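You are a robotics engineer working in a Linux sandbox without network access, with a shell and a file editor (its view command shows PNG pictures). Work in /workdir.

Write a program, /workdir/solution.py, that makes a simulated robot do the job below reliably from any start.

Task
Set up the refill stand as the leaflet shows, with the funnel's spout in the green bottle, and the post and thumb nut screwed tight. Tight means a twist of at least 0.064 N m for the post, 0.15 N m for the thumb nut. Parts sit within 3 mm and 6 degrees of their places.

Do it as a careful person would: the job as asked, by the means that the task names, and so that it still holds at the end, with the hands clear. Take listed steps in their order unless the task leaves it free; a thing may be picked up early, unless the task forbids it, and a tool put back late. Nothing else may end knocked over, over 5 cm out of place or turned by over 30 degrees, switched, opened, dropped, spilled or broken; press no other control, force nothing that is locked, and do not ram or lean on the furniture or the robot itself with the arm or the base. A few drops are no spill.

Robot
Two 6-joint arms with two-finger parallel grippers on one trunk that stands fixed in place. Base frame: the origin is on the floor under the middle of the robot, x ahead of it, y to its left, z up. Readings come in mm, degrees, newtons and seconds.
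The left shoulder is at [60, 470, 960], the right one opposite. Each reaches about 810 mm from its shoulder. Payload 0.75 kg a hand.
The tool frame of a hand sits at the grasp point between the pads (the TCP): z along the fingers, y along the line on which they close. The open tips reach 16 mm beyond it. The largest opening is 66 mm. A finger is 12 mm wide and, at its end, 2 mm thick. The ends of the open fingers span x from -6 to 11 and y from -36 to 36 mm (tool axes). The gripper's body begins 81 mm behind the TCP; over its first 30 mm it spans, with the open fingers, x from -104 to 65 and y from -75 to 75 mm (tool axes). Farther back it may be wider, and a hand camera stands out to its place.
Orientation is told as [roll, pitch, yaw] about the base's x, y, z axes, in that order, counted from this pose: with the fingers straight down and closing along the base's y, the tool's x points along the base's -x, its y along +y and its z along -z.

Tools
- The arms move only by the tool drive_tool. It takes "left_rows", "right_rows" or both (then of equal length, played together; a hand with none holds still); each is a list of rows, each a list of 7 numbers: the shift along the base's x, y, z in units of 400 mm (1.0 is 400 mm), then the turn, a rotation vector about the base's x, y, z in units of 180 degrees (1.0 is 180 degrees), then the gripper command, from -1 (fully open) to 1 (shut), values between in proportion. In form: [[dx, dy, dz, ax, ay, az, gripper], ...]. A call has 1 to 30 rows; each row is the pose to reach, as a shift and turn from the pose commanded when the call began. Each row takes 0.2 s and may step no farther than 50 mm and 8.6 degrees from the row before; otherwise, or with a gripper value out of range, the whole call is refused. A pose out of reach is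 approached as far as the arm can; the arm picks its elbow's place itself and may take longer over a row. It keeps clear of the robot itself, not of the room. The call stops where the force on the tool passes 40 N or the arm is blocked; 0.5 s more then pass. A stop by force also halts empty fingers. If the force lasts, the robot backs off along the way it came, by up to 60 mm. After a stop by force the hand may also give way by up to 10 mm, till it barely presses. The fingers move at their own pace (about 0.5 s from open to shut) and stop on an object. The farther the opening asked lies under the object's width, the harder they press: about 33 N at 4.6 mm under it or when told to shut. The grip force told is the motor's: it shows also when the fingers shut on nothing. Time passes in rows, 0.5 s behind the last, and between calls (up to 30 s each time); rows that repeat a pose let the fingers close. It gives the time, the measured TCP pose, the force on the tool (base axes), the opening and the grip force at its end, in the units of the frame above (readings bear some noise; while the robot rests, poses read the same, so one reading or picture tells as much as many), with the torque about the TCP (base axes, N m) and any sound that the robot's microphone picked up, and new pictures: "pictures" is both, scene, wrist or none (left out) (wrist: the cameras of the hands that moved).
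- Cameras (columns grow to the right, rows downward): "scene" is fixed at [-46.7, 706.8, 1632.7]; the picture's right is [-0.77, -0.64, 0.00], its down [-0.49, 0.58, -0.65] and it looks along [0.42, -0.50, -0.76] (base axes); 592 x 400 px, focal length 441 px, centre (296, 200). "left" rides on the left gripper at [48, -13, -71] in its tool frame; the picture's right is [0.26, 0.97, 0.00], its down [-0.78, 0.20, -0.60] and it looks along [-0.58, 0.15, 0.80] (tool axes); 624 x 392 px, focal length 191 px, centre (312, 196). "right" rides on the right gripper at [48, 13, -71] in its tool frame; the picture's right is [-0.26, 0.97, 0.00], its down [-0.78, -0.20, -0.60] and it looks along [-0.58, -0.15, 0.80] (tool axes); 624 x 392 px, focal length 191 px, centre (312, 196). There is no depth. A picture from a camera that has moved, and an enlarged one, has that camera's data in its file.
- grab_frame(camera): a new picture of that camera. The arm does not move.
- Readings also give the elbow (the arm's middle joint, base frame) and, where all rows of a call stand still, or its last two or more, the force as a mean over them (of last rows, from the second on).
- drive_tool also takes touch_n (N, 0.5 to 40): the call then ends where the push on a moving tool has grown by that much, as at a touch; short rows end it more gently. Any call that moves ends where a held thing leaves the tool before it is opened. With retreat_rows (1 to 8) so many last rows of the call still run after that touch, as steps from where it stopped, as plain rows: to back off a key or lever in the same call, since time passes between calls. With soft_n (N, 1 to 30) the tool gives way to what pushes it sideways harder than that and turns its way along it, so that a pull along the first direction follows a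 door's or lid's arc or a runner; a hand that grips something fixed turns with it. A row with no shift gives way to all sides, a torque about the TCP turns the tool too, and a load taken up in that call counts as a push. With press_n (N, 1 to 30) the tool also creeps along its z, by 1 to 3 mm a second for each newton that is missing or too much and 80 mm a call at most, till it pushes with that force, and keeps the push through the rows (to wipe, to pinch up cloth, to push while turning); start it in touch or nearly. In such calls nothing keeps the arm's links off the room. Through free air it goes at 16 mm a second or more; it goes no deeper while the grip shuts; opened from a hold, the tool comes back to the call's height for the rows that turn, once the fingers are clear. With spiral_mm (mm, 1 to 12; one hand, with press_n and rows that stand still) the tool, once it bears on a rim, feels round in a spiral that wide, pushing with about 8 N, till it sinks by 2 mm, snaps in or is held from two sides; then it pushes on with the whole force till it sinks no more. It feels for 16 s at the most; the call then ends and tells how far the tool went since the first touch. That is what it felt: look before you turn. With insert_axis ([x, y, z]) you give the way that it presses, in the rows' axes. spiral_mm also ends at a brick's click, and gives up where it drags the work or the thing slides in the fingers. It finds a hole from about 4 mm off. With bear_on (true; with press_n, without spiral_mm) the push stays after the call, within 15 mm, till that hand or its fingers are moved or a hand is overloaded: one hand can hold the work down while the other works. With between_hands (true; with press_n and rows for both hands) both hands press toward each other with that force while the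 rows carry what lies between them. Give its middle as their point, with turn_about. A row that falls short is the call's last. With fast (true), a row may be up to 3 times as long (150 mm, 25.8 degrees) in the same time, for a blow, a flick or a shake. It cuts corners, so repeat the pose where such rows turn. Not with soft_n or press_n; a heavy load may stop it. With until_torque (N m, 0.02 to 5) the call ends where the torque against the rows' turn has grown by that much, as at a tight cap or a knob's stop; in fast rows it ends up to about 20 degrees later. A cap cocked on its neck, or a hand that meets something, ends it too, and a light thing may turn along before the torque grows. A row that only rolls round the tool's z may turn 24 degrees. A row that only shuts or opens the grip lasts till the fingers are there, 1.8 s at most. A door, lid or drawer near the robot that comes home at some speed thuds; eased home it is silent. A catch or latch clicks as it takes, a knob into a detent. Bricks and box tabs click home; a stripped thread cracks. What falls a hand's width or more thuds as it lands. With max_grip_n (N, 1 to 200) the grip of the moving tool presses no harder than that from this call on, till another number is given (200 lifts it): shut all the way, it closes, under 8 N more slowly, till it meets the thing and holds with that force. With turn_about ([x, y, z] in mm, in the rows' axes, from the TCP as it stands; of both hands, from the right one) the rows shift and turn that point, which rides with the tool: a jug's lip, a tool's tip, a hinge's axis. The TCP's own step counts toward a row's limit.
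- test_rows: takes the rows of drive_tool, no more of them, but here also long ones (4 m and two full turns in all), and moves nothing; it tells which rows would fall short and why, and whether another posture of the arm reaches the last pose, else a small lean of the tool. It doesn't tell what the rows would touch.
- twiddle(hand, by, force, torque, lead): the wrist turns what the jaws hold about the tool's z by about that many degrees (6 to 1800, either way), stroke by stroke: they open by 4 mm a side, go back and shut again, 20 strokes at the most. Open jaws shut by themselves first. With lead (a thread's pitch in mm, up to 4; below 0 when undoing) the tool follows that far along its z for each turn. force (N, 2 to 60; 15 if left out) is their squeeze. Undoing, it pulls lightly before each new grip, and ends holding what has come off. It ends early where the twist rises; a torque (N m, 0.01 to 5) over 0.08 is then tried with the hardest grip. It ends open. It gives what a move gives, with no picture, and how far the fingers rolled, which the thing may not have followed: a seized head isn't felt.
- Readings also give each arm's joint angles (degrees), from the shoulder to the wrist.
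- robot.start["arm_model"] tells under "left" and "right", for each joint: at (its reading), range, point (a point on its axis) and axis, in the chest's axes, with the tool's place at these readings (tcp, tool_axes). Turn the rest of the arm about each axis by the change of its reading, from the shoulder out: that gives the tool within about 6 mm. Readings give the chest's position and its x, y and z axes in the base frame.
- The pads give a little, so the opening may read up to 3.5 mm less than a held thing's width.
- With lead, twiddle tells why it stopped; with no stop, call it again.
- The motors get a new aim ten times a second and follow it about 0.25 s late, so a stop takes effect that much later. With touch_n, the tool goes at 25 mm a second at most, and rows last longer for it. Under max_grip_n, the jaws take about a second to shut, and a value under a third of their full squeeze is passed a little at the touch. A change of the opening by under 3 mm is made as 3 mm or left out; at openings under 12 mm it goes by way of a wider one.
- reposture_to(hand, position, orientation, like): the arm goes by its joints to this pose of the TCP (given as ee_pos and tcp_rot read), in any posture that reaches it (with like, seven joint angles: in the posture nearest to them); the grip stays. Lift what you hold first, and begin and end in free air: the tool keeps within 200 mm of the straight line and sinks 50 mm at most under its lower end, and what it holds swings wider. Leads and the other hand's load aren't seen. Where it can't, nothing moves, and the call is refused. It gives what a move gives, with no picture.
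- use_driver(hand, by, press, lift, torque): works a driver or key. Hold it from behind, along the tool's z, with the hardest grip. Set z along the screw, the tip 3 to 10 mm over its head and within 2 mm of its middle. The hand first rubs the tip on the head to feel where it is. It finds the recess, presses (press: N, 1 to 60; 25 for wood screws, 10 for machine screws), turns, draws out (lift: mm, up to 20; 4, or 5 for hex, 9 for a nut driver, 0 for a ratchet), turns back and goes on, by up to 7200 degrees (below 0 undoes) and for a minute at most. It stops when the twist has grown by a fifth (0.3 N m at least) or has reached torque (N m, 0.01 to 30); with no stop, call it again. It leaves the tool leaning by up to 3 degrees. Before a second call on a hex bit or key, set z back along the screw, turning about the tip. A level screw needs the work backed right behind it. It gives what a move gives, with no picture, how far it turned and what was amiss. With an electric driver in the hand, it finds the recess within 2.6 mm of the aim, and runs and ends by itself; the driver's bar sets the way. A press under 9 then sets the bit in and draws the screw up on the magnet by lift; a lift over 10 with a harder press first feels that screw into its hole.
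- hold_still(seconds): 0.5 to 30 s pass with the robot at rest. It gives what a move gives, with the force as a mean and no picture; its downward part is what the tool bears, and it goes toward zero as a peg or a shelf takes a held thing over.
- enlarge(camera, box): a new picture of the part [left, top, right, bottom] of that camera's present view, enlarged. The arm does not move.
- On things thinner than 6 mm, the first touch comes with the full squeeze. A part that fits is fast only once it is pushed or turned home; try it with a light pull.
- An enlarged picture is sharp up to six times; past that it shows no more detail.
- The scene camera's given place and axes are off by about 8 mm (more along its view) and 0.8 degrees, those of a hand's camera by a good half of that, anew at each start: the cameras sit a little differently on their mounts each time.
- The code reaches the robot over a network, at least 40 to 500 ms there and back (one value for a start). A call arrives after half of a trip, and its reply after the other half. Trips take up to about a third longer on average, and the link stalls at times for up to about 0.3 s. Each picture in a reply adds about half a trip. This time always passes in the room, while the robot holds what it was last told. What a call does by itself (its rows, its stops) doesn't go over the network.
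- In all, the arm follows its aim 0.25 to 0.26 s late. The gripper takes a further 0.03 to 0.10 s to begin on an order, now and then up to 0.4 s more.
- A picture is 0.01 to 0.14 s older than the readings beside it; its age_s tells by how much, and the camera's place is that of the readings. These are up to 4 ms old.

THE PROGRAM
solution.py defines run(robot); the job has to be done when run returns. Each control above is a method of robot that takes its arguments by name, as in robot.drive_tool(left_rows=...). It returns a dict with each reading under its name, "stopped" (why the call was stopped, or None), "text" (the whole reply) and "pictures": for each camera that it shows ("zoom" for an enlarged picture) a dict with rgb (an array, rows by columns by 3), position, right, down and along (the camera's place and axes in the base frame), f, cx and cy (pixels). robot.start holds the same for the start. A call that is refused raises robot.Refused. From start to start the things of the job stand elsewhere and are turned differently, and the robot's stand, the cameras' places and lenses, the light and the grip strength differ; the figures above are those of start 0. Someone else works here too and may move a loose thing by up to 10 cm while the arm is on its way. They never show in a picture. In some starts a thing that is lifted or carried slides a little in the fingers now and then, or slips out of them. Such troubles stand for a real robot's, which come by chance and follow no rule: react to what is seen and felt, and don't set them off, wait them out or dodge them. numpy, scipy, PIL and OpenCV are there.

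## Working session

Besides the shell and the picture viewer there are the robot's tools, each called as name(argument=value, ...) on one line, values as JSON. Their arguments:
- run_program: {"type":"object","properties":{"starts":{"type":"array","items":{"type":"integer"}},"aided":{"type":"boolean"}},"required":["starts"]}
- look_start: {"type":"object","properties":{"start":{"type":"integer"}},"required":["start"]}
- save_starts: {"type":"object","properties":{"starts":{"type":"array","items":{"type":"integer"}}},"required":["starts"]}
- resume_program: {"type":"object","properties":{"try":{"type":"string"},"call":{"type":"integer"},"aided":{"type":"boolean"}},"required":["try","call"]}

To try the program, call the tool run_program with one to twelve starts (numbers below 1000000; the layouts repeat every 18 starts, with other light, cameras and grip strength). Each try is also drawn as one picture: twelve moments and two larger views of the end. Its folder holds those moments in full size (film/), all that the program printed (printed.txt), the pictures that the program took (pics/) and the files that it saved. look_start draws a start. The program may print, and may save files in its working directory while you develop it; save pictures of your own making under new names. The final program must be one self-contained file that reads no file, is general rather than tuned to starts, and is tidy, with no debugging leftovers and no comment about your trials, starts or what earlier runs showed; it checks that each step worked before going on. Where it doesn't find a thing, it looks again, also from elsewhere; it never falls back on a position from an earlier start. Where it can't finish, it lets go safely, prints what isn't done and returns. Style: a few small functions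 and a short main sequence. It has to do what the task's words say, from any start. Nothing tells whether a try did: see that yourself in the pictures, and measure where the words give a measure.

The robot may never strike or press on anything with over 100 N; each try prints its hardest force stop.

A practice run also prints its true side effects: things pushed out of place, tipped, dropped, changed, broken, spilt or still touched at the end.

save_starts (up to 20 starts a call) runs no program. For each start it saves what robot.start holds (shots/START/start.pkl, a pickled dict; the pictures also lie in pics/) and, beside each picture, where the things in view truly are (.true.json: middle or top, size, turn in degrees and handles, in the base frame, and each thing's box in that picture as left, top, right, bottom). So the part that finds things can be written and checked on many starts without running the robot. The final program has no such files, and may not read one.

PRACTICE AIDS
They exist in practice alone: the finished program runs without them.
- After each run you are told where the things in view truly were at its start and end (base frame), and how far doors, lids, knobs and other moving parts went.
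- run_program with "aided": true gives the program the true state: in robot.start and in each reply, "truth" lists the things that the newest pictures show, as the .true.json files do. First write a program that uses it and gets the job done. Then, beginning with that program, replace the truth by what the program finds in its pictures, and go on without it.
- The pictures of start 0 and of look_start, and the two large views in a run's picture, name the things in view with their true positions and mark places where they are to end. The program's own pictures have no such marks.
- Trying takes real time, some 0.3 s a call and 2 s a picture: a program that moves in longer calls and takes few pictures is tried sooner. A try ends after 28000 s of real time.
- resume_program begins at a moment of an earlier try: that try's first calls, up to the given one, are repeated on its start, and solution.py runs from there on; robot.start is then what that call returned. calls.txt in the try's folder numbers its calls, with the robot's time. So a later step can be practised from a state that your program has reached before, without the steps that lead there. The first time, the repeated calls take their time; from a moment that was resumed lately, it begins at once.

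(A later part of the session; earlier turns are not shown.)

```bash
cd /workdir && cat src/d_belief.py src/e_arm.py
```

```text
# ---------------------------------------------------------------- where the things and the hands truly are

LIKE, SURE = 0.45, 0.62
WANDER = np.array([.6, .6, .6, .13, .13, .13])
ARM_SPREAD = np.r_[1.5, 1.5, 1.5, 3.5, 2, 4, .4, 1.5, 2.5, 2.5, 6, 6, 5, .4, .4, 1.5, WANDER]


def true_tool(side, motors, errors):
    """The tool's pose at these motor angles, and how it moves with the arm's errors.

    The errors are the joints' offsets, their sag, the base's shift and lean, the hand's length and a local rest."""
    load = jacobian(side, motors)[1]
    q = motors + errors[:6] + load * np.r_[0, errors[6:10], 0]
    J, T = jacobian(side, q)[0], forward(side, q)
    base = carry(np.eye(6)[:, :5], T[:3, 3] - SHOULDER[side])
    B = np.c_[J, (J * load)[:, 1:5], base, np.r_[T[:3, 2], 0, 0, 0], np.eye(6)]
    return nudge(T, B[:, 10:] @ errors[10:]), B


class Belief:
    """A Kalman filter over both arms' errors and the poses of all things; a thing may ride on a hand or a thing."""

    def __init__(self):
        spreads = {**{side: ARM_SPREAD for side in SHOULDER}, **{name: np.ones(6) for name in SHAPES}}
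        ends = np.cumsum([len(s) for s in spreads.values()])
        self.slot = {name: np.arange(end - len(s), end) for (name, s), end in zip(spreads.items(), ends)}
        self.x, self.P = np.zeros(ends[-1]), np.diag(np.concatenate(list(spreads.values())) ** 2)
        self.anchor, self.motors, self.mount, self.looked_at = {}, {}, {}, {}

    def __contains__(self, name):
        return name in SHOULDER or name in self.anchor and self.anchor[name][0] in (None, *SHOULDER, *self.anchor)

    def __getitem__(self, name):
        return self.locate(name)[0]

    def world(self):
        return {name: self[name] for name in self.anchor if name in self}

    def locate(self, name, motors=None):
        """The pose of a thing or a hand, and how it moves with the state."""
        J, k = np.zeros((6, len(self.x))), self.slot[name]
        if name in SHOULDER:
            T, J[:, k] = true_tool(name, self.motors[name] if motors is None else motors, self.x[k])
            return T, J
        if name not in self.anchor:
            raise Trouble('the %s is not found' % name, name)
        parent, local = self.anchor[name]
        base, J = self.locate(parent) if parent else (np.eye(4), J)
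        T = base @ nudge(local, self.x[k])
        J = carry(J, T[:3, 3] - base[:3, 3])
        J[:, k] = np.kron(np.eye(2), base[:3, :3])
        return T, J

    def camera(self, pic):
        (T, J), mount = self.locate(pic.side, pic.motors), self.mount[pic.side]
        return T @ mount, carry(J, T[:3, :3] @ mount[:3, 3])

    def put(self, name, T, spread, parent=None):
        """Starts a thing anew at T; the spread is along and about its parent's axes."""
        k = self.slot[name]
        self.anchor[name] = parent, inv(self[parent]) @ T if parent else T
        self.x[k] = self.P[k] = self.P[:, k] = 0
        self.loosen(name, spread)

    def move(self, name, T):
        """Moves a thing, and what rides on it, without changing how sure its pose is."""
        parent, local = self.anchor[name]
        self.x[self.slot[name]] = between(local, inv(self[parent]) @ T if parent else T)

    def strays(self, name, spread):
        """The six ways in which a thing may stray by this spread; in a hand, it turns about the pads."""
        parent, local = self.anchor.get(name, (None, None))
        return carry(np.diag(spread), local[:3, 3] - 8 * UP if parent in SHOULDER else np.zeros(3))

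    def loosen(self, name, spread):
        k, ways = self.slot[name][-6:], self.strays(name, spread)
        self.P[np.ix_(k, k)] += ways @ ways.T

    def state(self):
        return self.x.copy(), self.P.copy(), dict(self.anchor)

    def restore(self, state):
        self.x, self.P, self.anchor = state[0].copy(), state[1].copy(), dict(state[2])

    def age(self, side):
        """Lets an arm's local error wander by as much as the arm has moved since its last look."""
        k, moved = self.slot[side][-6:], norm(self.motors[side] - self.looked_at.get(side, 0))
        kept = 0.97 * np.exp(-moved / 50)
        self.x[k] *= kept
        self.P[k] *= kept
        self.P[:, k] *= kept
        self.loosen(side, WANDER * np.sqrt(1 - kept ** 2))
        self.looked_at[side] = self.motors[side]

    def motors_for(self, side, T):
        """The motor angles that truly bring the tool to T."""
        errors, q = self.x[self.slot[side]], inverse(side, T)
        B = true_tool(side, q - errors[:6], errors)[1]
        q = inverse(side, nudge(T, -B[:, 10:] @ errors[10:])) - errors[:6]
        return q - jacobian(side, q)[1] * np.r_[0, errors[6:10], 0]


def middle(belief, name):
    return apply(belief[name], SKIN[name].mean(0))


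class Trace:
    """A thing's edges in one picture, with the colour steps near each."""

    def __init__(self, belief, pic, name, world, camera):
        self.pic, self.name = pic, name
        self.e, self.normal = visible_edges(pic, camera[0], name, world)
        if len(self.e):
            self.at, D, self.scale = self.project(belief.locate(name), camera)
            self.doubt = np.sqrt(((D @ belief.P) * D).sum(1).mean()) / self.scale

    def project(self, thing, camera):
        """How far along their normals the edges lie, how that moves with the state, and the pixels per mm."""
        (T, J), (C, Jc) = thing, camera
        P = apply(T, self.e[:, :3])
        local = apply(inv(C), P)
        z, self.uv = local[:, 2:], self.pic.pixels(local)
        d = self.pic.f / z * np.c_[self.normal, -(self.normal * local[:, :2]).sum(1) / z[:, 0]] @ C[:3, :3].T
        D = np.c_[d, np.radians(np.cross(P - T[:3, 3], d))] @ (J - carry(Jc, T[:3, 3] - C[:3, 3]))
        return (self.uv * self.normal).sum(1), D, self.pic.f / np.median(z)

    def gather(self, width):
        offset, self.weight = self.pic.peaks(self.uv, self.normal, int(min(2.5 * width * self.scale, 62)) + 12)
        self.place, self.width = self.at[:, None] + offset, width

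    def pull(self, belief, camera, narrowing):
        """The normal equations by which the colour steps pull on the state."""
        at, D, scale = self.project(belief.locate(self.name), camera)
        width, miss = max(0.2, self.width * narrowing) * scale, self.place - at[:, None]
        w = self.weight * np.exp(-0.5 * (miss / np.hypot(width, 0.7)) ** 2)
        total = w.sum(1) + 1e-9
        self.found = total / (total + 0.15)
        W = self.found * (0.5 + 0.5 * self.e[:, 9]) / (0.25 + 0.25 * width ** 2) / max(1, len(at) / 50)
        return D.T @ (D * W[:, None]), D.T @ (W * (w * miss).sum(1) / total)


def fit(belief, pics, names, widest=16):
    """Updates the belief till the things' edges lie on the pictures'; gives each one's share of outline found."""
    prior, info = belief.x.copy(), np.linalg.inv(belief.P)
    for stage in range(5):
        world, cameras = belief.world(), {p: belief.camera(p) for p in pics}
        traces = [t for t in (Trace(belief, p, n, world, cameras[p]) for p in pics for n in names) if len(t.e) > 5]
        for t in traces:
            t.gather(min(1.3 * t.doubt + 0.3, widest) / 3 ** stage)
        last = all(t.width < 0.5 for t in traces)
        for narrowing in np.geomspace(1, 0.33, 5):
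            H, g, cameras = info.copy(), info @ (prior - belief.x), {p: belief.camera(p) for p in pics}
            for t in traces:
                dH, dg = t.pull(belief, cameras[t.pic], narrowing)
                H, g = H + dH, g + dg
            belief.x += np.linalg.solve(H, g) * (1 if last else 1.3)
        if last:
            break
    belief.P = np.linalg.inv(H)
    found = {n: np.concatenate([t.found[t.e[:, 9] > 0] for t in traces if t.name == n] + [[]]) for n in names}
    return {n: f.mean() for n, f in found.items() if len(f) >= 15}


def observe(belief, pics, names, widest=16):
    """Like fit, but what does not look as it should is left out of the update."""
    before, names = belief.state(), [n for n in names if n in belief]
    scores = fit(belief, pics, names, widest)
    good = [n for n in scores if scores[n] > LIKE]
    if len(good) < len(scores):
        belief.restore(before)
        scores.update(fit(belief, pics, good, widest))
    return scores


def search(belief, pics, name, spread):
    """Fits a thing from several starts round its believed pose. Gives the best score and state; changes nothing."""
    start, best, ways = belief.state(), (0, None), belief.strays(name, spread).T[np.greater(spread, 3)]
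    for seed in [np.zeros(6), *ways, *-ways]:
        if best[0] < 0.72:
            belief.loosen(name, spread)
            belief.x[belief.slot[name]] += 1.3 * seed
            best = max(best, (fit(belief, pics, [name], 6).get(name, 0), belief.state()), key=lambda b: b[0])
            belief.restore(start)
    return best


# ---------------------------------------------------------------- moving an arm

FRICTION = np.array([.15, .6, .42, .22, .2, .05])
GRIP = 20


def read_pose(reply, side):
    return pose(reply[side + '_ee_pos'], Rot.from_euler('xyz', reply[side + '_tcp_rot'], degrees=True).as_matrix() @ DOWN)


def steps(A, B, mm, deg):
    """The poses of a straight move from A to B."""
    d = between(A, B)
    n = int(max(norm(d[:3]) / mm, norm(d[3:]) / deg)) + 1
    return [nudge(A, d * (i + 1) / n) for i in range(n)]


class Arm:
    """An arm that is told true poses. Each joint's aim leads it by its droop and by its friction band."""

    def __init__(self, robot, belief, side):
        self.robot, self.belief, self.side = robot, belief, side
        self.grip, self.held, self.width, self.source, self.calibrated = -1., None, 0, None, False
        self.droop, self.slack = np.zeros(6), np.zeros(6)
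        self.resume(robot.start)
        shot = robot.start['pictures'][side]
        U, _, V = np.linalg.svd(np.column_stack([shot['right'], shot['down'], shot['along']]))
        belief.mount[side] = inv(read_pose(robot.start, side)) @ pose(shot['position'], U @ V)

    @property
    def tool(self):
        return self.belief[self.side]

    def take(self, reply):
        self.q = self.belief.motors[self.side] = inverse(self.side, read_pose(reply, self.side))
        self.gap, self.reply = reply[self.side + '_finger_gap'], reply

    def resume(self, reply):
        """Carries on after a call that left the commanded pose wherever it ended."""
        self.take(reply)
        self.sent = forward(self.side, self.q + self.droop + FRICTION * self.slack)

    def must(self, done):
        if not done:
            raise Trouble('the %s arm was stopped' % self.side)

    def pause(self):
        self.take(self.robot.hold_still(seconds=0.5))

    def send(self, poses, **options):
        """Commands these poses; false if the arm was stopped on the way."""
        while poses:
            rows = [[*between(self.sent, T) / np.repeat([400, 180], 3), self.grip] for T in poses[:30]]
            try:
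                reply = self.robot.drive_tool(**{self.side + '_rows': rows}, **options)
            except self.robot.Refused as refusal:
                raise Trouble('a move was refused: %s' % refusal)
            self.take(reply)
            self.sent, poses = poses[:30][-1], poses[30:]
            if reply['stopped']:
                self.resume(reply)
                return False
        return True

    def play(self, path, free=True, share=1.):
        """Runs through these motor angles. Only a move in free air teaches the droop."""
        start, last, slack, poses = self.q, self.q, self.slack, [self.sent]
        for q in path:
            slack, last = np.clip(slack + (q - last) / 0.05, -1, 1), q
            lead = self.droop + FRICTION * (self.slack + share * (slack - self.slack))
            poses += steps(poses[-1], forward(self.side, q + lead), 49, 8.4)
        done = self.send(poses[1:] + poses[-1:])
        if done and free:
            lead = inverse(self.side, self.sent) - self.q
            self.slack = np.where(np.abs(self.q - start) > 0.3, slack, np.clip((lead - self.droop) / FRICTION, -1, 1))
            self.droop = lead - FRICTION * self.slack
        else:
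            self.slack = slack
        return done

    def ease(self):
        """Stops pressing."""
        self.play([self.q], free=False)

    def line(self, T, mm=20, free=True):
        return self.play([self.belief.motors_for(self.side, P) for P in steps(self.tool, T, mm, 6)], free)

    def settle(self, point, target, within=0.6, tries=8):
        """Brings a point of the tool's frame onto a target by the three large joints, which move most finely."""
        weight = np.array([1, 1, 0.4])
        for _ in range(tries):
            miss = (target - apply(self.tool, point)) * weight
            if norm(miss) < within:
                break
            J = carry(jacobian(self.side, self.q)[0], self.tool[:3, :3] @ point)[:3, :3] * weight[:, None]
            change = 0.8 * np.linalg.solve(J.T @ J + 0.5 * np.eye(3), J.T @ miss)
            self.must(self.play([self.q + np.r_[change, 0, 0, 0]], share=0.6))
        return norm((target - apply(self.tool, point)) * weight)

    def reach(self, T, within):
        """Goes straight to T and insists on getting there."""
        droop = self.droop
        self.must(self.line(T, mm=10))
        if norm(T[:3, 3] - self.tool[:3, 3]) > 12 or self.settle(np.zeros(3), T[:3, 3], within, 4) > 3.5:
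            self.droop = droop
            note('short by', between(self.tool, T))
            raise Trouble('something is in the way of the %s hand' % self.side)

    def shove(self, start, direction, length):
        """Pushes along a line from the pose start, step by step; gives how far the tool got."""
        droop, gone, force = self.droop, 0, 0
        while gone < length - 3 and force < 24:
            bend, soft = bending(self.side, self.q, direction)
            self.droop, goal = droop + force * bend, min(gone + 10, length + 2)
            moved = self.line(shift(start, goal * direction), mm=5, free=False)
            gone = (self.tool[:3, 3] - start[:3, 3]) @ direction
            note('shove', gone, force, soft, between(shift(start, gone * direction), self.tool), self.reply[self.side + '_force'])
            force += (goal - gone) * max(1 / soft, 0.25 * (force < 7))
            if not moved:
                break
        self.droop = droop
        self.line(shift(self.tool, 2 * UP - 6 * direction), mm=6, free=False)
        return gone

    def fingers(self, gap, **options):
        grip, self.grip = self.grip, float(np.clip(1 - gap / 33, -1, 1))
        if grip != self.grip or options:
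            self.send([self.sent], **options)

    def squeeze(self, force):
        """Shuts the fingers; gives the width of what they hold."""
        self.fingers(0, max_grip_n=force)
        self.pause()
        return self.gap

    def holds(self):
        return -4.5 < self.gap - self.width < 2.5

    def let_go(self, gap=None):
        """Opens the fingers and draws them back."""
        self.fingers(gap or opening(self.width))
        self.held = None
        self.line(backed(self.tool, 50), mm=12)

    def roll(self, to, move=np.zeros(3), **options):
        """Turns the last joint to this angle, while the tool shifts by move; false if it was stopped."""
        by = to - inverse(self.side, self.sent)[5]
        shares = np.linspace(0, 1, int(abs(by) / 23) + 2)[1:]
        return self.send([shift(self.sent @ pose(R=rz(by * s)), s * move) for s in shares], **options)

    def tighten(self, twist):
        """Turns on in small steps till this twist is felt or the fingers slip; gives the largest twist."""
        felt = []
        while len(felt) < 9 and max(felt, default=0) < twist:
            self.roll(inverse(self.side, self.sent)[5] + 7)
            self.pause()
            felt.append(self.reply[self.side + '_moment'][2])
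        note('twist', np.array(felt))
        return max(felt)

    def travel(self, T, extra=()):
        if all(board in self.belief for board in BOARDS):
            return self.must(self.play(plan_way(self, T, extra)))
        if self.tool[2, 3] < 1000:
            self.must(self.line(shift(self.tool, (1040 - self.tool[2, 3]) * UP), mm=40))
        self.must(self.play(joint_steps(self.q, self.belief.motors_for(self.side, T))))

    def shots(self, *spots):
        """A wide picture and one enlarged on each spot, a (place, radius)."""
        self.pause()
        wide = Picture(self.robot.grab_frame(camera=self.side)['pictures'][self.side], self.side, self.q)
        pics, camera = [wide], self.belief.camera(wide)[0]
        for place, radius in spots:
            local = apply(inv(camera), place)
            half = np.clip(wide.f * radius / max(local[2], 1), 33, 130) * wide.size / wide.size[1]
            centre = np.clip(wide.pixels(local), half, wide.size - half)
            corners = [int(v) for v in np.r_[centre - half, centre + half]]
            pics.append(Picture(self.robot.enlarge(camera=self.side, box=corners)['pictures']['zoom'], self.side, self.q))
        return pics

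    def pictures(self, *spots):
        return [pic.mask_fingers(self.belief.mount[self.side], self.gap) for pic in self.shots(*spots)]

    def look(self, *spots):
        """Updates the belief from new pictures; gives how well each thing in view looks as it should."""
        self.pics = self.pictures(*spots)
        self.belief.age(self.side)
        return observe(self.belief, self.pics, [n for n in self.belief.anchor if n != 'leaflet'])

    def calibrate(self):
        """Finds, once, how the camera sits on the hand."""
        if not self.calibrated:
            pics = self.shots((self.tool[:3, 3], 45))
            self.belief.mount[self.side], found = find_mount(pics, self.gap, self.belief.mount[self.side])
            self.calibrated = found > 0.7
```

```bash
cd /workdir && cat src/g_plan.py src/g_push.py
```

```text
# ---------------------------------------------------------------- planning grasps and ways

# For each part: the heights at which it may be held, each with its width there.
GRIPS = {'post': [(131, 12), (103, 12), (50, 12)], 'sleeve': [(106, 22), (85, 22), (40, 22)], 'cup': [(18, 58), (6, 58)],
         'bottle': [(68, 38), (52, 38), (22, 38)], 'ring arm': [(21, 28), (25, 28), (9, 28)], 'thumb nut': [(10.5, 28), (4, 28)],
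         'funnel': [(78, 58), (41, 29.6)], 'strainer': [(19, 58), (4, 52)], 'lid': [(22.5, 18), (2, 46.6)]}
LEANS = 0, 10, -10, 20, -20, 30, -30, 45, -45, 60, -60, 75, -75, 90, -90
AZIMUTHS = range(0, 360, 15)
HULLS = [ConvexHull(h).equations for h in FINGER + PALM]
BEYOND = np.vstack([grid((-180, 180), (150, 300), 12) + z * UP for z in (20, 50, 80)])
PLATFORM = grid((100, 180), (-700, 700), 20) + 836 * UP
SWEEP = surface([lathe((25, 150), (42, 184), (62, 196), (66, 230), (82, 244), (117, 259), (117, 312), (55, 315),
                       (55, 400))], 12)


def hand_hulls(gap):
    return [(hull + [0, gap / 2, 0]) * [1, side, 1] for hull in FINGER for side in (-1, 1)] + PALM


def hand_skin(T, gap):
    """Points all over a hand."""
    return apply(T, np.vstack([np.linspace(a, b, int(norm(b - a) / 14) + 2)
                               for hull in hand_hulls(gap) for a, b in itertools.combinations(hull, 2)]))


def hand_room(T, gap, points):
    """How clear a hand is of these points; its body is given a wider berth than its fingers."""
    p, room = apply(inv(T), points), 99
    p = p[(p[:, 2] < 45) & (np.abs(p[:, 1]) < 105) & (p[:, 0] < 95) & (p[:, 0] > -180)]
    p[:, 1] = np.abs(p[:, 1])
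    for k, planes in enumerate(HULLS):
        offset, berth = (gap / 2, 0) if k < len(FINGER) else (0, 4)
        outside = planes[:, :3] @ p.T + (planes[:, 3] - planes[:, 1] * offset)[:, None]
        room = min(room, outside.max(0).min(initial=99) - berth)
    return room


class Scene:
    """What a hand has to keep clear of, as points; the things named are left out."""

    def __init__(self, belief, *without, extra=()):
        self.world = {n: T for n, T in belief.world().items() if n not in without}
        skins = [apply(T, SKIN[n]) for n, T in self.world.items()]
        points = np.vstack([apply(self.world['post board'], BEYOND), PLATFORM, *skins, *extra])
        self.points = points[points[:, 2] > TABLE + BOARD + 2]
        self.tree = cKDTree(self.points)
        self.boards = [(inv(self.world[b]), SHAPES[b][0][1][1, :2]) for b in BOARDS]

    def above_floor(self, points):
        over = sum((np.abs(apply(T, points)[:, :2]) < half + 4).all(1) for T, half in self.boards)
        return (points[:, 2] - TABLE - BOARD * over).min()

    def hand(self, T, gap):
        hulls = [apply(T, hull) for hull in hand_hulls(gap)]
        clear = min(self.above_floor(np.vstack(hulls[:4])) + 2, self.above_floor(np.vstack(hulls[4:])) - 6)
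        return clear if clear < 0 else min(clear, hand_room(T, gap, self.points))

    def thing(self, name, T):
        points = apply(T, SKIN[name][::2])
        return min(self.tree.query(points, distance_upper_bound=40)[0].min() - 2, self.above_floor(points))


def opening(width):
    return min(66, width + 22)


def hold(height, width, azimuth, tilt):
    """The tool's pose in the frame of a part that it holds at this height; a thin part is held by the very tips."""
    R = aim(azimuth, tilt)
    return pose(height * UP - R @ [2.5, 0, max(8, 19 - width / 2)], R)


def backed(T, distance):
    return shift(T, -distance * T[:3, 2])


def strain(belief, side, poses):
    """How awkward these poses are for an arm; infinite if one is out of its reach."""
    room = min(leeway(belief.motors_for(side, T)) for T in poses)
    return np.inf if room < 0 else max(0, 14 - room) ** 2 / 30


def stance(belief, sides, scene, tool, lift, gap):
    """For each arm, what it costs to come to this pose with the fingers open and to rise from it by lift."""
    if tool[2, 2] > 0.2:
        return np.full(len(sides), np.inf)
    poses = [tool, backed(tool, 50), shift(tool, lift * UP), backed(tool, 20)]
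    reach, clear = np.array([strain(belief, side, poses[:3]) for side in sides]), 99
    for T in poses if reach.min() < np.inf else []:
        clear = min(clear, scene.hand(T, gap))
        if clear < 1.5:
            return reach + np.inf
    return reach + 30 / clear


def rise(name):
    """How far a part is lifted to get it clear."""
    return 65 if name in ('post', 'funnel') else 30


Plan = collections.namedtuple('Plan', 'cost side grasp width giver meeting', defaults=[None] * 5)


def grasp_costs(belief, name, T, lift, grips, leans):
    """For each lean and grip: its own cost, its width, its grasps all round, and what each costs each arm at T."""
    scene = Scene(belief, name, extra=[apply(T, SKIN[name])])
    for tilt, (k, (height, width)) in itertools.product(leans, enumerate(grips)):
        grasps = [hold(height, width, azimuth, tilt) for azimuth in AZIMUTHS]
        costs = np.array([stance(belief, SIDES, scene, T @ G, lift, opening(width)) for G in grasps])
        yield abs(tilt) / 12 + 2 * k + 2 * (tilt < 0), width, grasps, costs


def seat_costs(belief, name, seat):
    """The same in a seat, into which a round part goes at any turn."""
    for own, width, grasps, costs in grasp_costs(belief, name, seat.pose(belief), seat.drop + 15, GRIPS[name][:-1], LEANS):
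        yield own, width, grasps, costs if name == 'ring arm' else np.tile(costs.min(0), (len(costs), 1))


def plan_move(belief, name, start, seat):
    """The easiest way for one hand to take a part from start and lower it into a seat; or None."""
    best, picks = Plan(np.inf), grasp_costs(belief, name, start, rise(name), GRIPS[name][:-1], LEANS)
    for (own, width, grasps, place), pick in zip(seat_costs(belief, name, seat), picks):
        cost = own + pick[3] + place
        a, s = np.unravel_index(cost.argmin(), cost.shape)
        best = min(best, Plan(cost.min(), SIDES[s], grasps[a], width), key=lambda plan: plan.cost)
        if own > best.cost:
            break
    return best if best.side else None


def plan_meeting(belief, name, giver, taker):
    """What it costs the hands to meet in the air on a part with these grasps, and the giver's pose there."""
    scene, best, across = Scene(belief, name), (np.inf, None), -np.sign(SHOULDER[giver.side][1])
    for place, azimuth, tilt, roll in itertools.product([(310, 0, 1020), (350, 0, 1130)], (60, 90, 120), (30, 60, 90),
                                                        range(0, 360, 30)):
        give = pose(place, aim(across * azimuth, tilt) @ rz(roll))
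        take = give @ inv(giver.grasp) @ taker.grasp
        if (give[1, 2] - take[1, 2]) * across > 1:
            cost = sum(strain(belief, p.side, [T, backed(T, 55)]) for p, T in ((giver, give), (taker, take)))
            if cost < best[0] and min(scene.hand(T, 66) for T in (give, take)) > 15:
                best = cost, give
    return best


def plan_relay(belief, name, start, seat):
    """A way for one hand to take a part from start and pass it to the other, which lowers it into a seat; or None."""
    def plans(options, k):
        return [Plan(own * k + costs[a, s], SIDES[s], grasps[a], width)
                for own, width, grasps, costs in options for a, s in zip(*np.nonzero(costs < np.inf))]

    givers = plans(grasp_costs(belief, name, start, rise(name), GRIPS[name], range(-165, 181, 15)), 0)
    takers, pairs = plans(seat_costs(belief, name, seat), 1), []
    for giver in sorted(givers, key=lambda p: p.cost - 8 * p.grasp[2, 2])[:40:2]:
        skin = np.vstack([hand_skin(giver.grasp, gap) for gap in (giver.width, opening(giver.width))])
        for taker in takers:
            facing = giver.grasp[:3, 2] @ taker.grasp[:3, 2]
            if taker.side != giver.side and facing < 0.1:
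                pairs.append((giver.cost + taker.cost + 8 * facing, giver, taker, skin))
    found = []
    for cost, giver, taker, skin in sorted(pairs, key=lambda pair: pair[0]):
        if len(found) < 12 and all(hand_room(backed(taker.grasp, back), gap, skin) > 7
                                   for back, gap in ((0, taker.width), (0, opening(taker.width)), (25, 66))):
            extra, meeting = plan_meeting(belief, name, giver, taker)
            found.append(taker._replace(cost=cost + extra, giver=giver, meeting=meeting))
    return min((plan for plan in found if plan.cost < np.inf), key=lambda plan: plan.cost, default=None)


def plan_place(arm, seat):
    """The easiest pose of the tool, in the seat's frame, that has the held part in the seat; or None."""
    belief, name = arm.belief, arm.held
    goal, grasp = seat.pose(belief), inv(belief[name]) @ arm.tool
    scene = Scene(belief, name, extra=[apply(goal, SKIN[name])])
    options = [pose(R=rz(a)) @ grasp for a in ([0] if name == 'ring arm' else range(0, 360, 5))]
    costs = [stance(belief, [arm.side], scene, goal @ G, seat.drop + 15, opening(arm.gap))[0] for G in options]
    note('place', min(costs))
    return options[int(np.argmin(costs))] if min(costs) < np.inf else None


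def plan_steady(belief, side):
    """The easiest pose, in the ring arm's frame, for holding the ring while the other hand turns the thumb nut."""
    scene = Scene(belief, extra=[apply(belief['post'], SWEEP)])
    options = [shift(hold(5, 46, a, tilt), [RECESS - STUD, 0, 0]) for a in AZIMUTHS for tilt in (-45, -55, -65, 75, 90)]
    costs = [stance(belief, [side], scene, belief['ring arm'] @ G, 0, 66)[0] + 3 * abs(G[0, 1]) for G in options]
    note('steady', min(costs))
    if min(costs) == np.inf:
        raise Trouble('the ring cannot be held')
    return options[int(np.argmin(costs))]


def plan_twist(belief, side, name):
    """The pose, in a threaded part's frame, in which the last joint is on its axis and in the middle of its range."""
    options = [pose((GRIPS[name][0][0] + 8.5) * UP, aim(a)) for a in AZIMUTHS]
    return min(options, key=lambda G: abs(belief.motors_for(side, belief[name] @ G)[5]))


def plan_views(belief, side, place):
    """Poses from which a hand's camera sees a place from up to three sides."""
    scene, poses = Scene(belief), []
    for azimuth in bearing(place - SHOULDER[side]) + np.array([-40, 0, 40]):
        for distance, tilt in itertools.product((260, 330, 400), (-15, -35, 5)):
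            R = aim(azimuth, tilt)
            T = pose(place - R @ (distance * ry(-47)[:, 2] + belief.mount[side][:3, 3]), R)
            if strain(belief, side, [T]) < 3 and scene.hand(T, 66) > 25 and T[2, 3] > TABLE + 150:
                poses.append(T)
                break
    return poses


def joint_steps(a, b):
    n = int(np.abs((b - a) / [4, 4, 4, 7, 7, 8]).max()) + 1
    return [a + (b - a) * (i + 1) / n for i in range(n)]


def plan_way(arm, T, extra=()):
    """Motor angles that take the hand, and what it holds, well clear of everything to T."""
    belief, side = arm.belief, arm.side
    other = hand_skin(belief[OTHER[side]], 50)
    scene, goal = Scene(belief, arm.held, extra=[other, *extra]), belief.motors_for(side, T)
    errors, carried = belief.x[belief.slot[side]], arm.held and inv(arm.tool) @ belief[arm.held]

    def clear(q):
        tool = true_tool(side, q, errors)[0]
        return min(scene.hand(tool, arm.gap), scene.thing(arm.held, tool @ carried) if arm.held else 99)

    def raised(T, height, inward):
        toward = (SHOULDER[side] - T[:3, 3]) * [1, 1, 0]
        return belief.motors_for(side, shift(T, height * UP + inward * toward / norm(toward)))

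    wanted, best = min(22, clear(arm.q) - 1, clear(goal) - 1), (-np.inf, None)
    halfway = true_tool(side, (arm.q + goal) / 2, errors)[0]
    top = max(arm.tool[2, 3], T[2, 3])
    routes = [[]]
    for height, inward in itertools.product((0, 35, 70, 110, 160, 220), (0, 50, 120)):
        ends = [raised(P, top + height - P[2, 3], inward) for P in (arm.tool, halfway, T)]
        routes += [ends[:1], ends[1:2], ends[2:], ends[::2], ends]
    for via in routes:
        if all(leeway(q) > -3 for q in via):
            stops = [arm.q, *via, goal]
            path, least = [q for a, b in zip(stops, stops[1:]) for q in joint_steps(a, b)], np.inf
            for q in path:
                least = min(least, clear(q))
                if least <= best[0]:
                    break
            best = max(best, (least, path), key=lambda b: b[0])
            if least >= wanted:
                break
    if best[0] < min(wanted, 4):
        raise Trouble('no clear way for the %s hand' % side)
    return best[1]


# ---------------------------------------------------------------- planning where the foot is pushed

# Places on the foot's sides, each with its inward direction; the lengths of a push; how hard the foot is to turn.
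FLANKS = np.array([[(x, 50 * s, 0), (0, -s, 0)] for x in (-66, -30, 0, 30, 66) for s in (-1, 1)]
                 + [[(85 * s, y, 0), (-s, 0, 0)] for y in (-30, 0, 30) for s in (-1, 1)], float)
LENGTHS = np.array([12, 24, 36, 50, 65])
GYRATION = 80.
STANDOFF = 9


def pushed(place, direction, length):
    """The foot's pose, in its own frame, after a finger has pushed a place on its side this far."""
    R = np.eye(3)
    for _ in range(4):
        R = rz(np.degrees(length / 4 * np.cross(R @ place, direction)[2] / (GYRATION ** 2 + place @ place))) @ R
    return pose(place + direction * length - R @ place, R)


PUSHED = np.array([[pushed(*side, length) for length in LENGTHS] for side in FLANKS])


def foot_gaps(feet, points):
    """How far the foot, in each of these poses, is from each of the points as seen from above."""
    local = (points[:, :2] - feet[..., None, :2, 3]) @ feet[..., :2, :2]
    out = np.abs(local) - SHAPES['foot'][0][1][1, :2]
    return norm(np.maximum(out, 0), axis=-1) + np.minimum(out.max(-1), 0)


def awkwardness(feet, margin=0):
    """How far the foot is from where the right hand can screw and the left hand can serve the recess and the ring."""
    stud, recess = (feet[..., :2, 3] + x * feet[..., :2, 0] for x in (STUD, RECESS))
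    yaw = np.degrees(np.arctan2(feet[..., 1, 0], feet[..., 0, 0]))
    excess = [1.5 * (np.abs(wrap(yaw - 112)) - 75), norm(stud - SHOULDER['right'][:2], axis=-1) - 530,
              norm(recess - SHOULDER['left'][:2], axis=-1) - 685, 245 - recess[..., 0]]
    return np.maximum(np.array(excess) + margin, 0).sum(0)


def shadow(belief, names):
    """Points that cover these things as seen from above."""
    points = np.vstack([apply(belief[n], SKIN[n]) for n in names if n in belief] + [np.full((1, 3), 1e4)])
    return np.unique((points * [1, 1, 0] / 6).round(), axis=0) * 6


def loose_parts(belief):
    return [name for name in GRIPS if name in belief and belief.anchor[name][0] is None]


def push_series(belief, barred=()):
    """A short series of pushes, each a (side, length), that gets the foot as near to a handy place as may be."""
    foot, loose, boards = belief['foot'], shadow(belief, [*loose_parts(belief), 'leaflet']), shadow(belief, BOARDS)
    front = min(boards[:, 0].min() - 30, shadow(belief, ['foot'])[:, 0].min() - 12)
    walls = np.vstack([loose, boards, grid((front, front), (-400, 300), 12)])
    crowd, room = cKDTree(loose[:, :2]), min(10, foot_gaps(foot, walls).min() - 1)
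    beam, best = [(foot, [])], (2 * awkwardness(foot) + 60 * (awkwardness(foot) > 0), [])
    for depth in range(1, 11):
        options, cells = [], {}
        for T, series in beam if best[0] > 10 * depth else []:
            feet, finger = T @ PUSHED, apply(T, FLANKS[:, 0] - 14 * FLANKS[:, 1])[:, :2]
            gaps = foot_gaps(feet, walls[foot_gaps(T, walls) < 90]).min(-1, initial=99)
            reach = np.min([norm(finger - s[:2], axis=1) for s in SHOULDER.values()], axis=0)
            usable = (crowd.query(finger)[0] > 16) & (reach < 660) & (finger[:, 0] > 205)
            usable[list(barred) if depth == 1 else []] = False
            cost = 2 * awkwardness(feet, 10) + 60 * (awkwardness(feet) > 0) + 0.6 * np.maximum(0, 22 - gaps) + 10 * depth
            allowed = np.nonzero((np.minimum.accumulate(gaps, axis=1) > room) & usable[:, None])
            options += [(cost[k, n], feet[k, n], series + [(k, LENGTHS[n])]) for k, n in zip(*allowed)]
        for cost, T, series in sorted(options, key=lambda o: o[0]):
            if len(cells) < 30:
                cells.setdefault((*(T[:2, 3] // 18), bearing(T[:, 0]) // 7), (T, series))
                best = min(best, (cost, series))
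        beam = list(cells.values())
    return best[1]


def plan_push(belief, place, direction, length):
    """The easiest pose of a hand, in the foot's frame, from which it pushes this place with shut fingers; or None."""
    foot, best = belief['foot'], Plan(np.inf)
    now, later = Scene(belief, 'foot'), Scene(belief, 'foot', *(set(GRIPS) - set(loose_parts(belief))))
    for tilt, azimuth in itertools.product((0, 12, -12, 25, 38), AZIMUTHS):
        R = aim(azimuth, tilt)
        finger = np.vstack([FINGER[0][:4] * [1, s, 1] + d for s in (-1, 1) for d in (0, [0, 4.5, -10])]) @ R.T
        tip = place - direction * (STANDOFF + (finger @ direction).max()) - R[:, 2] * 16 * (1 - np.abs(direction))
        start = pose([tip[0], tip[1], 7.5 - finger[:, 2].min()], R)
        cost = abs(tilt) / 6 + 4 * max(0, -R[:, 2] @ direction)
        for scene, way in (now, 0), (later, (STANDOFF + length) / 2), (later, STANDOFF + length):
            if np.min(cost) < best.cost:
                cost = cost + stance(belief, SIDES, scene, foot @ shift(start, way * direction), 50, 0) / 3
        if np.min(cost) < best.cost:
            best = Plan(cost.min(), SIDES[cost.argmin()], start, 0)
    return best if best.side else None
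```

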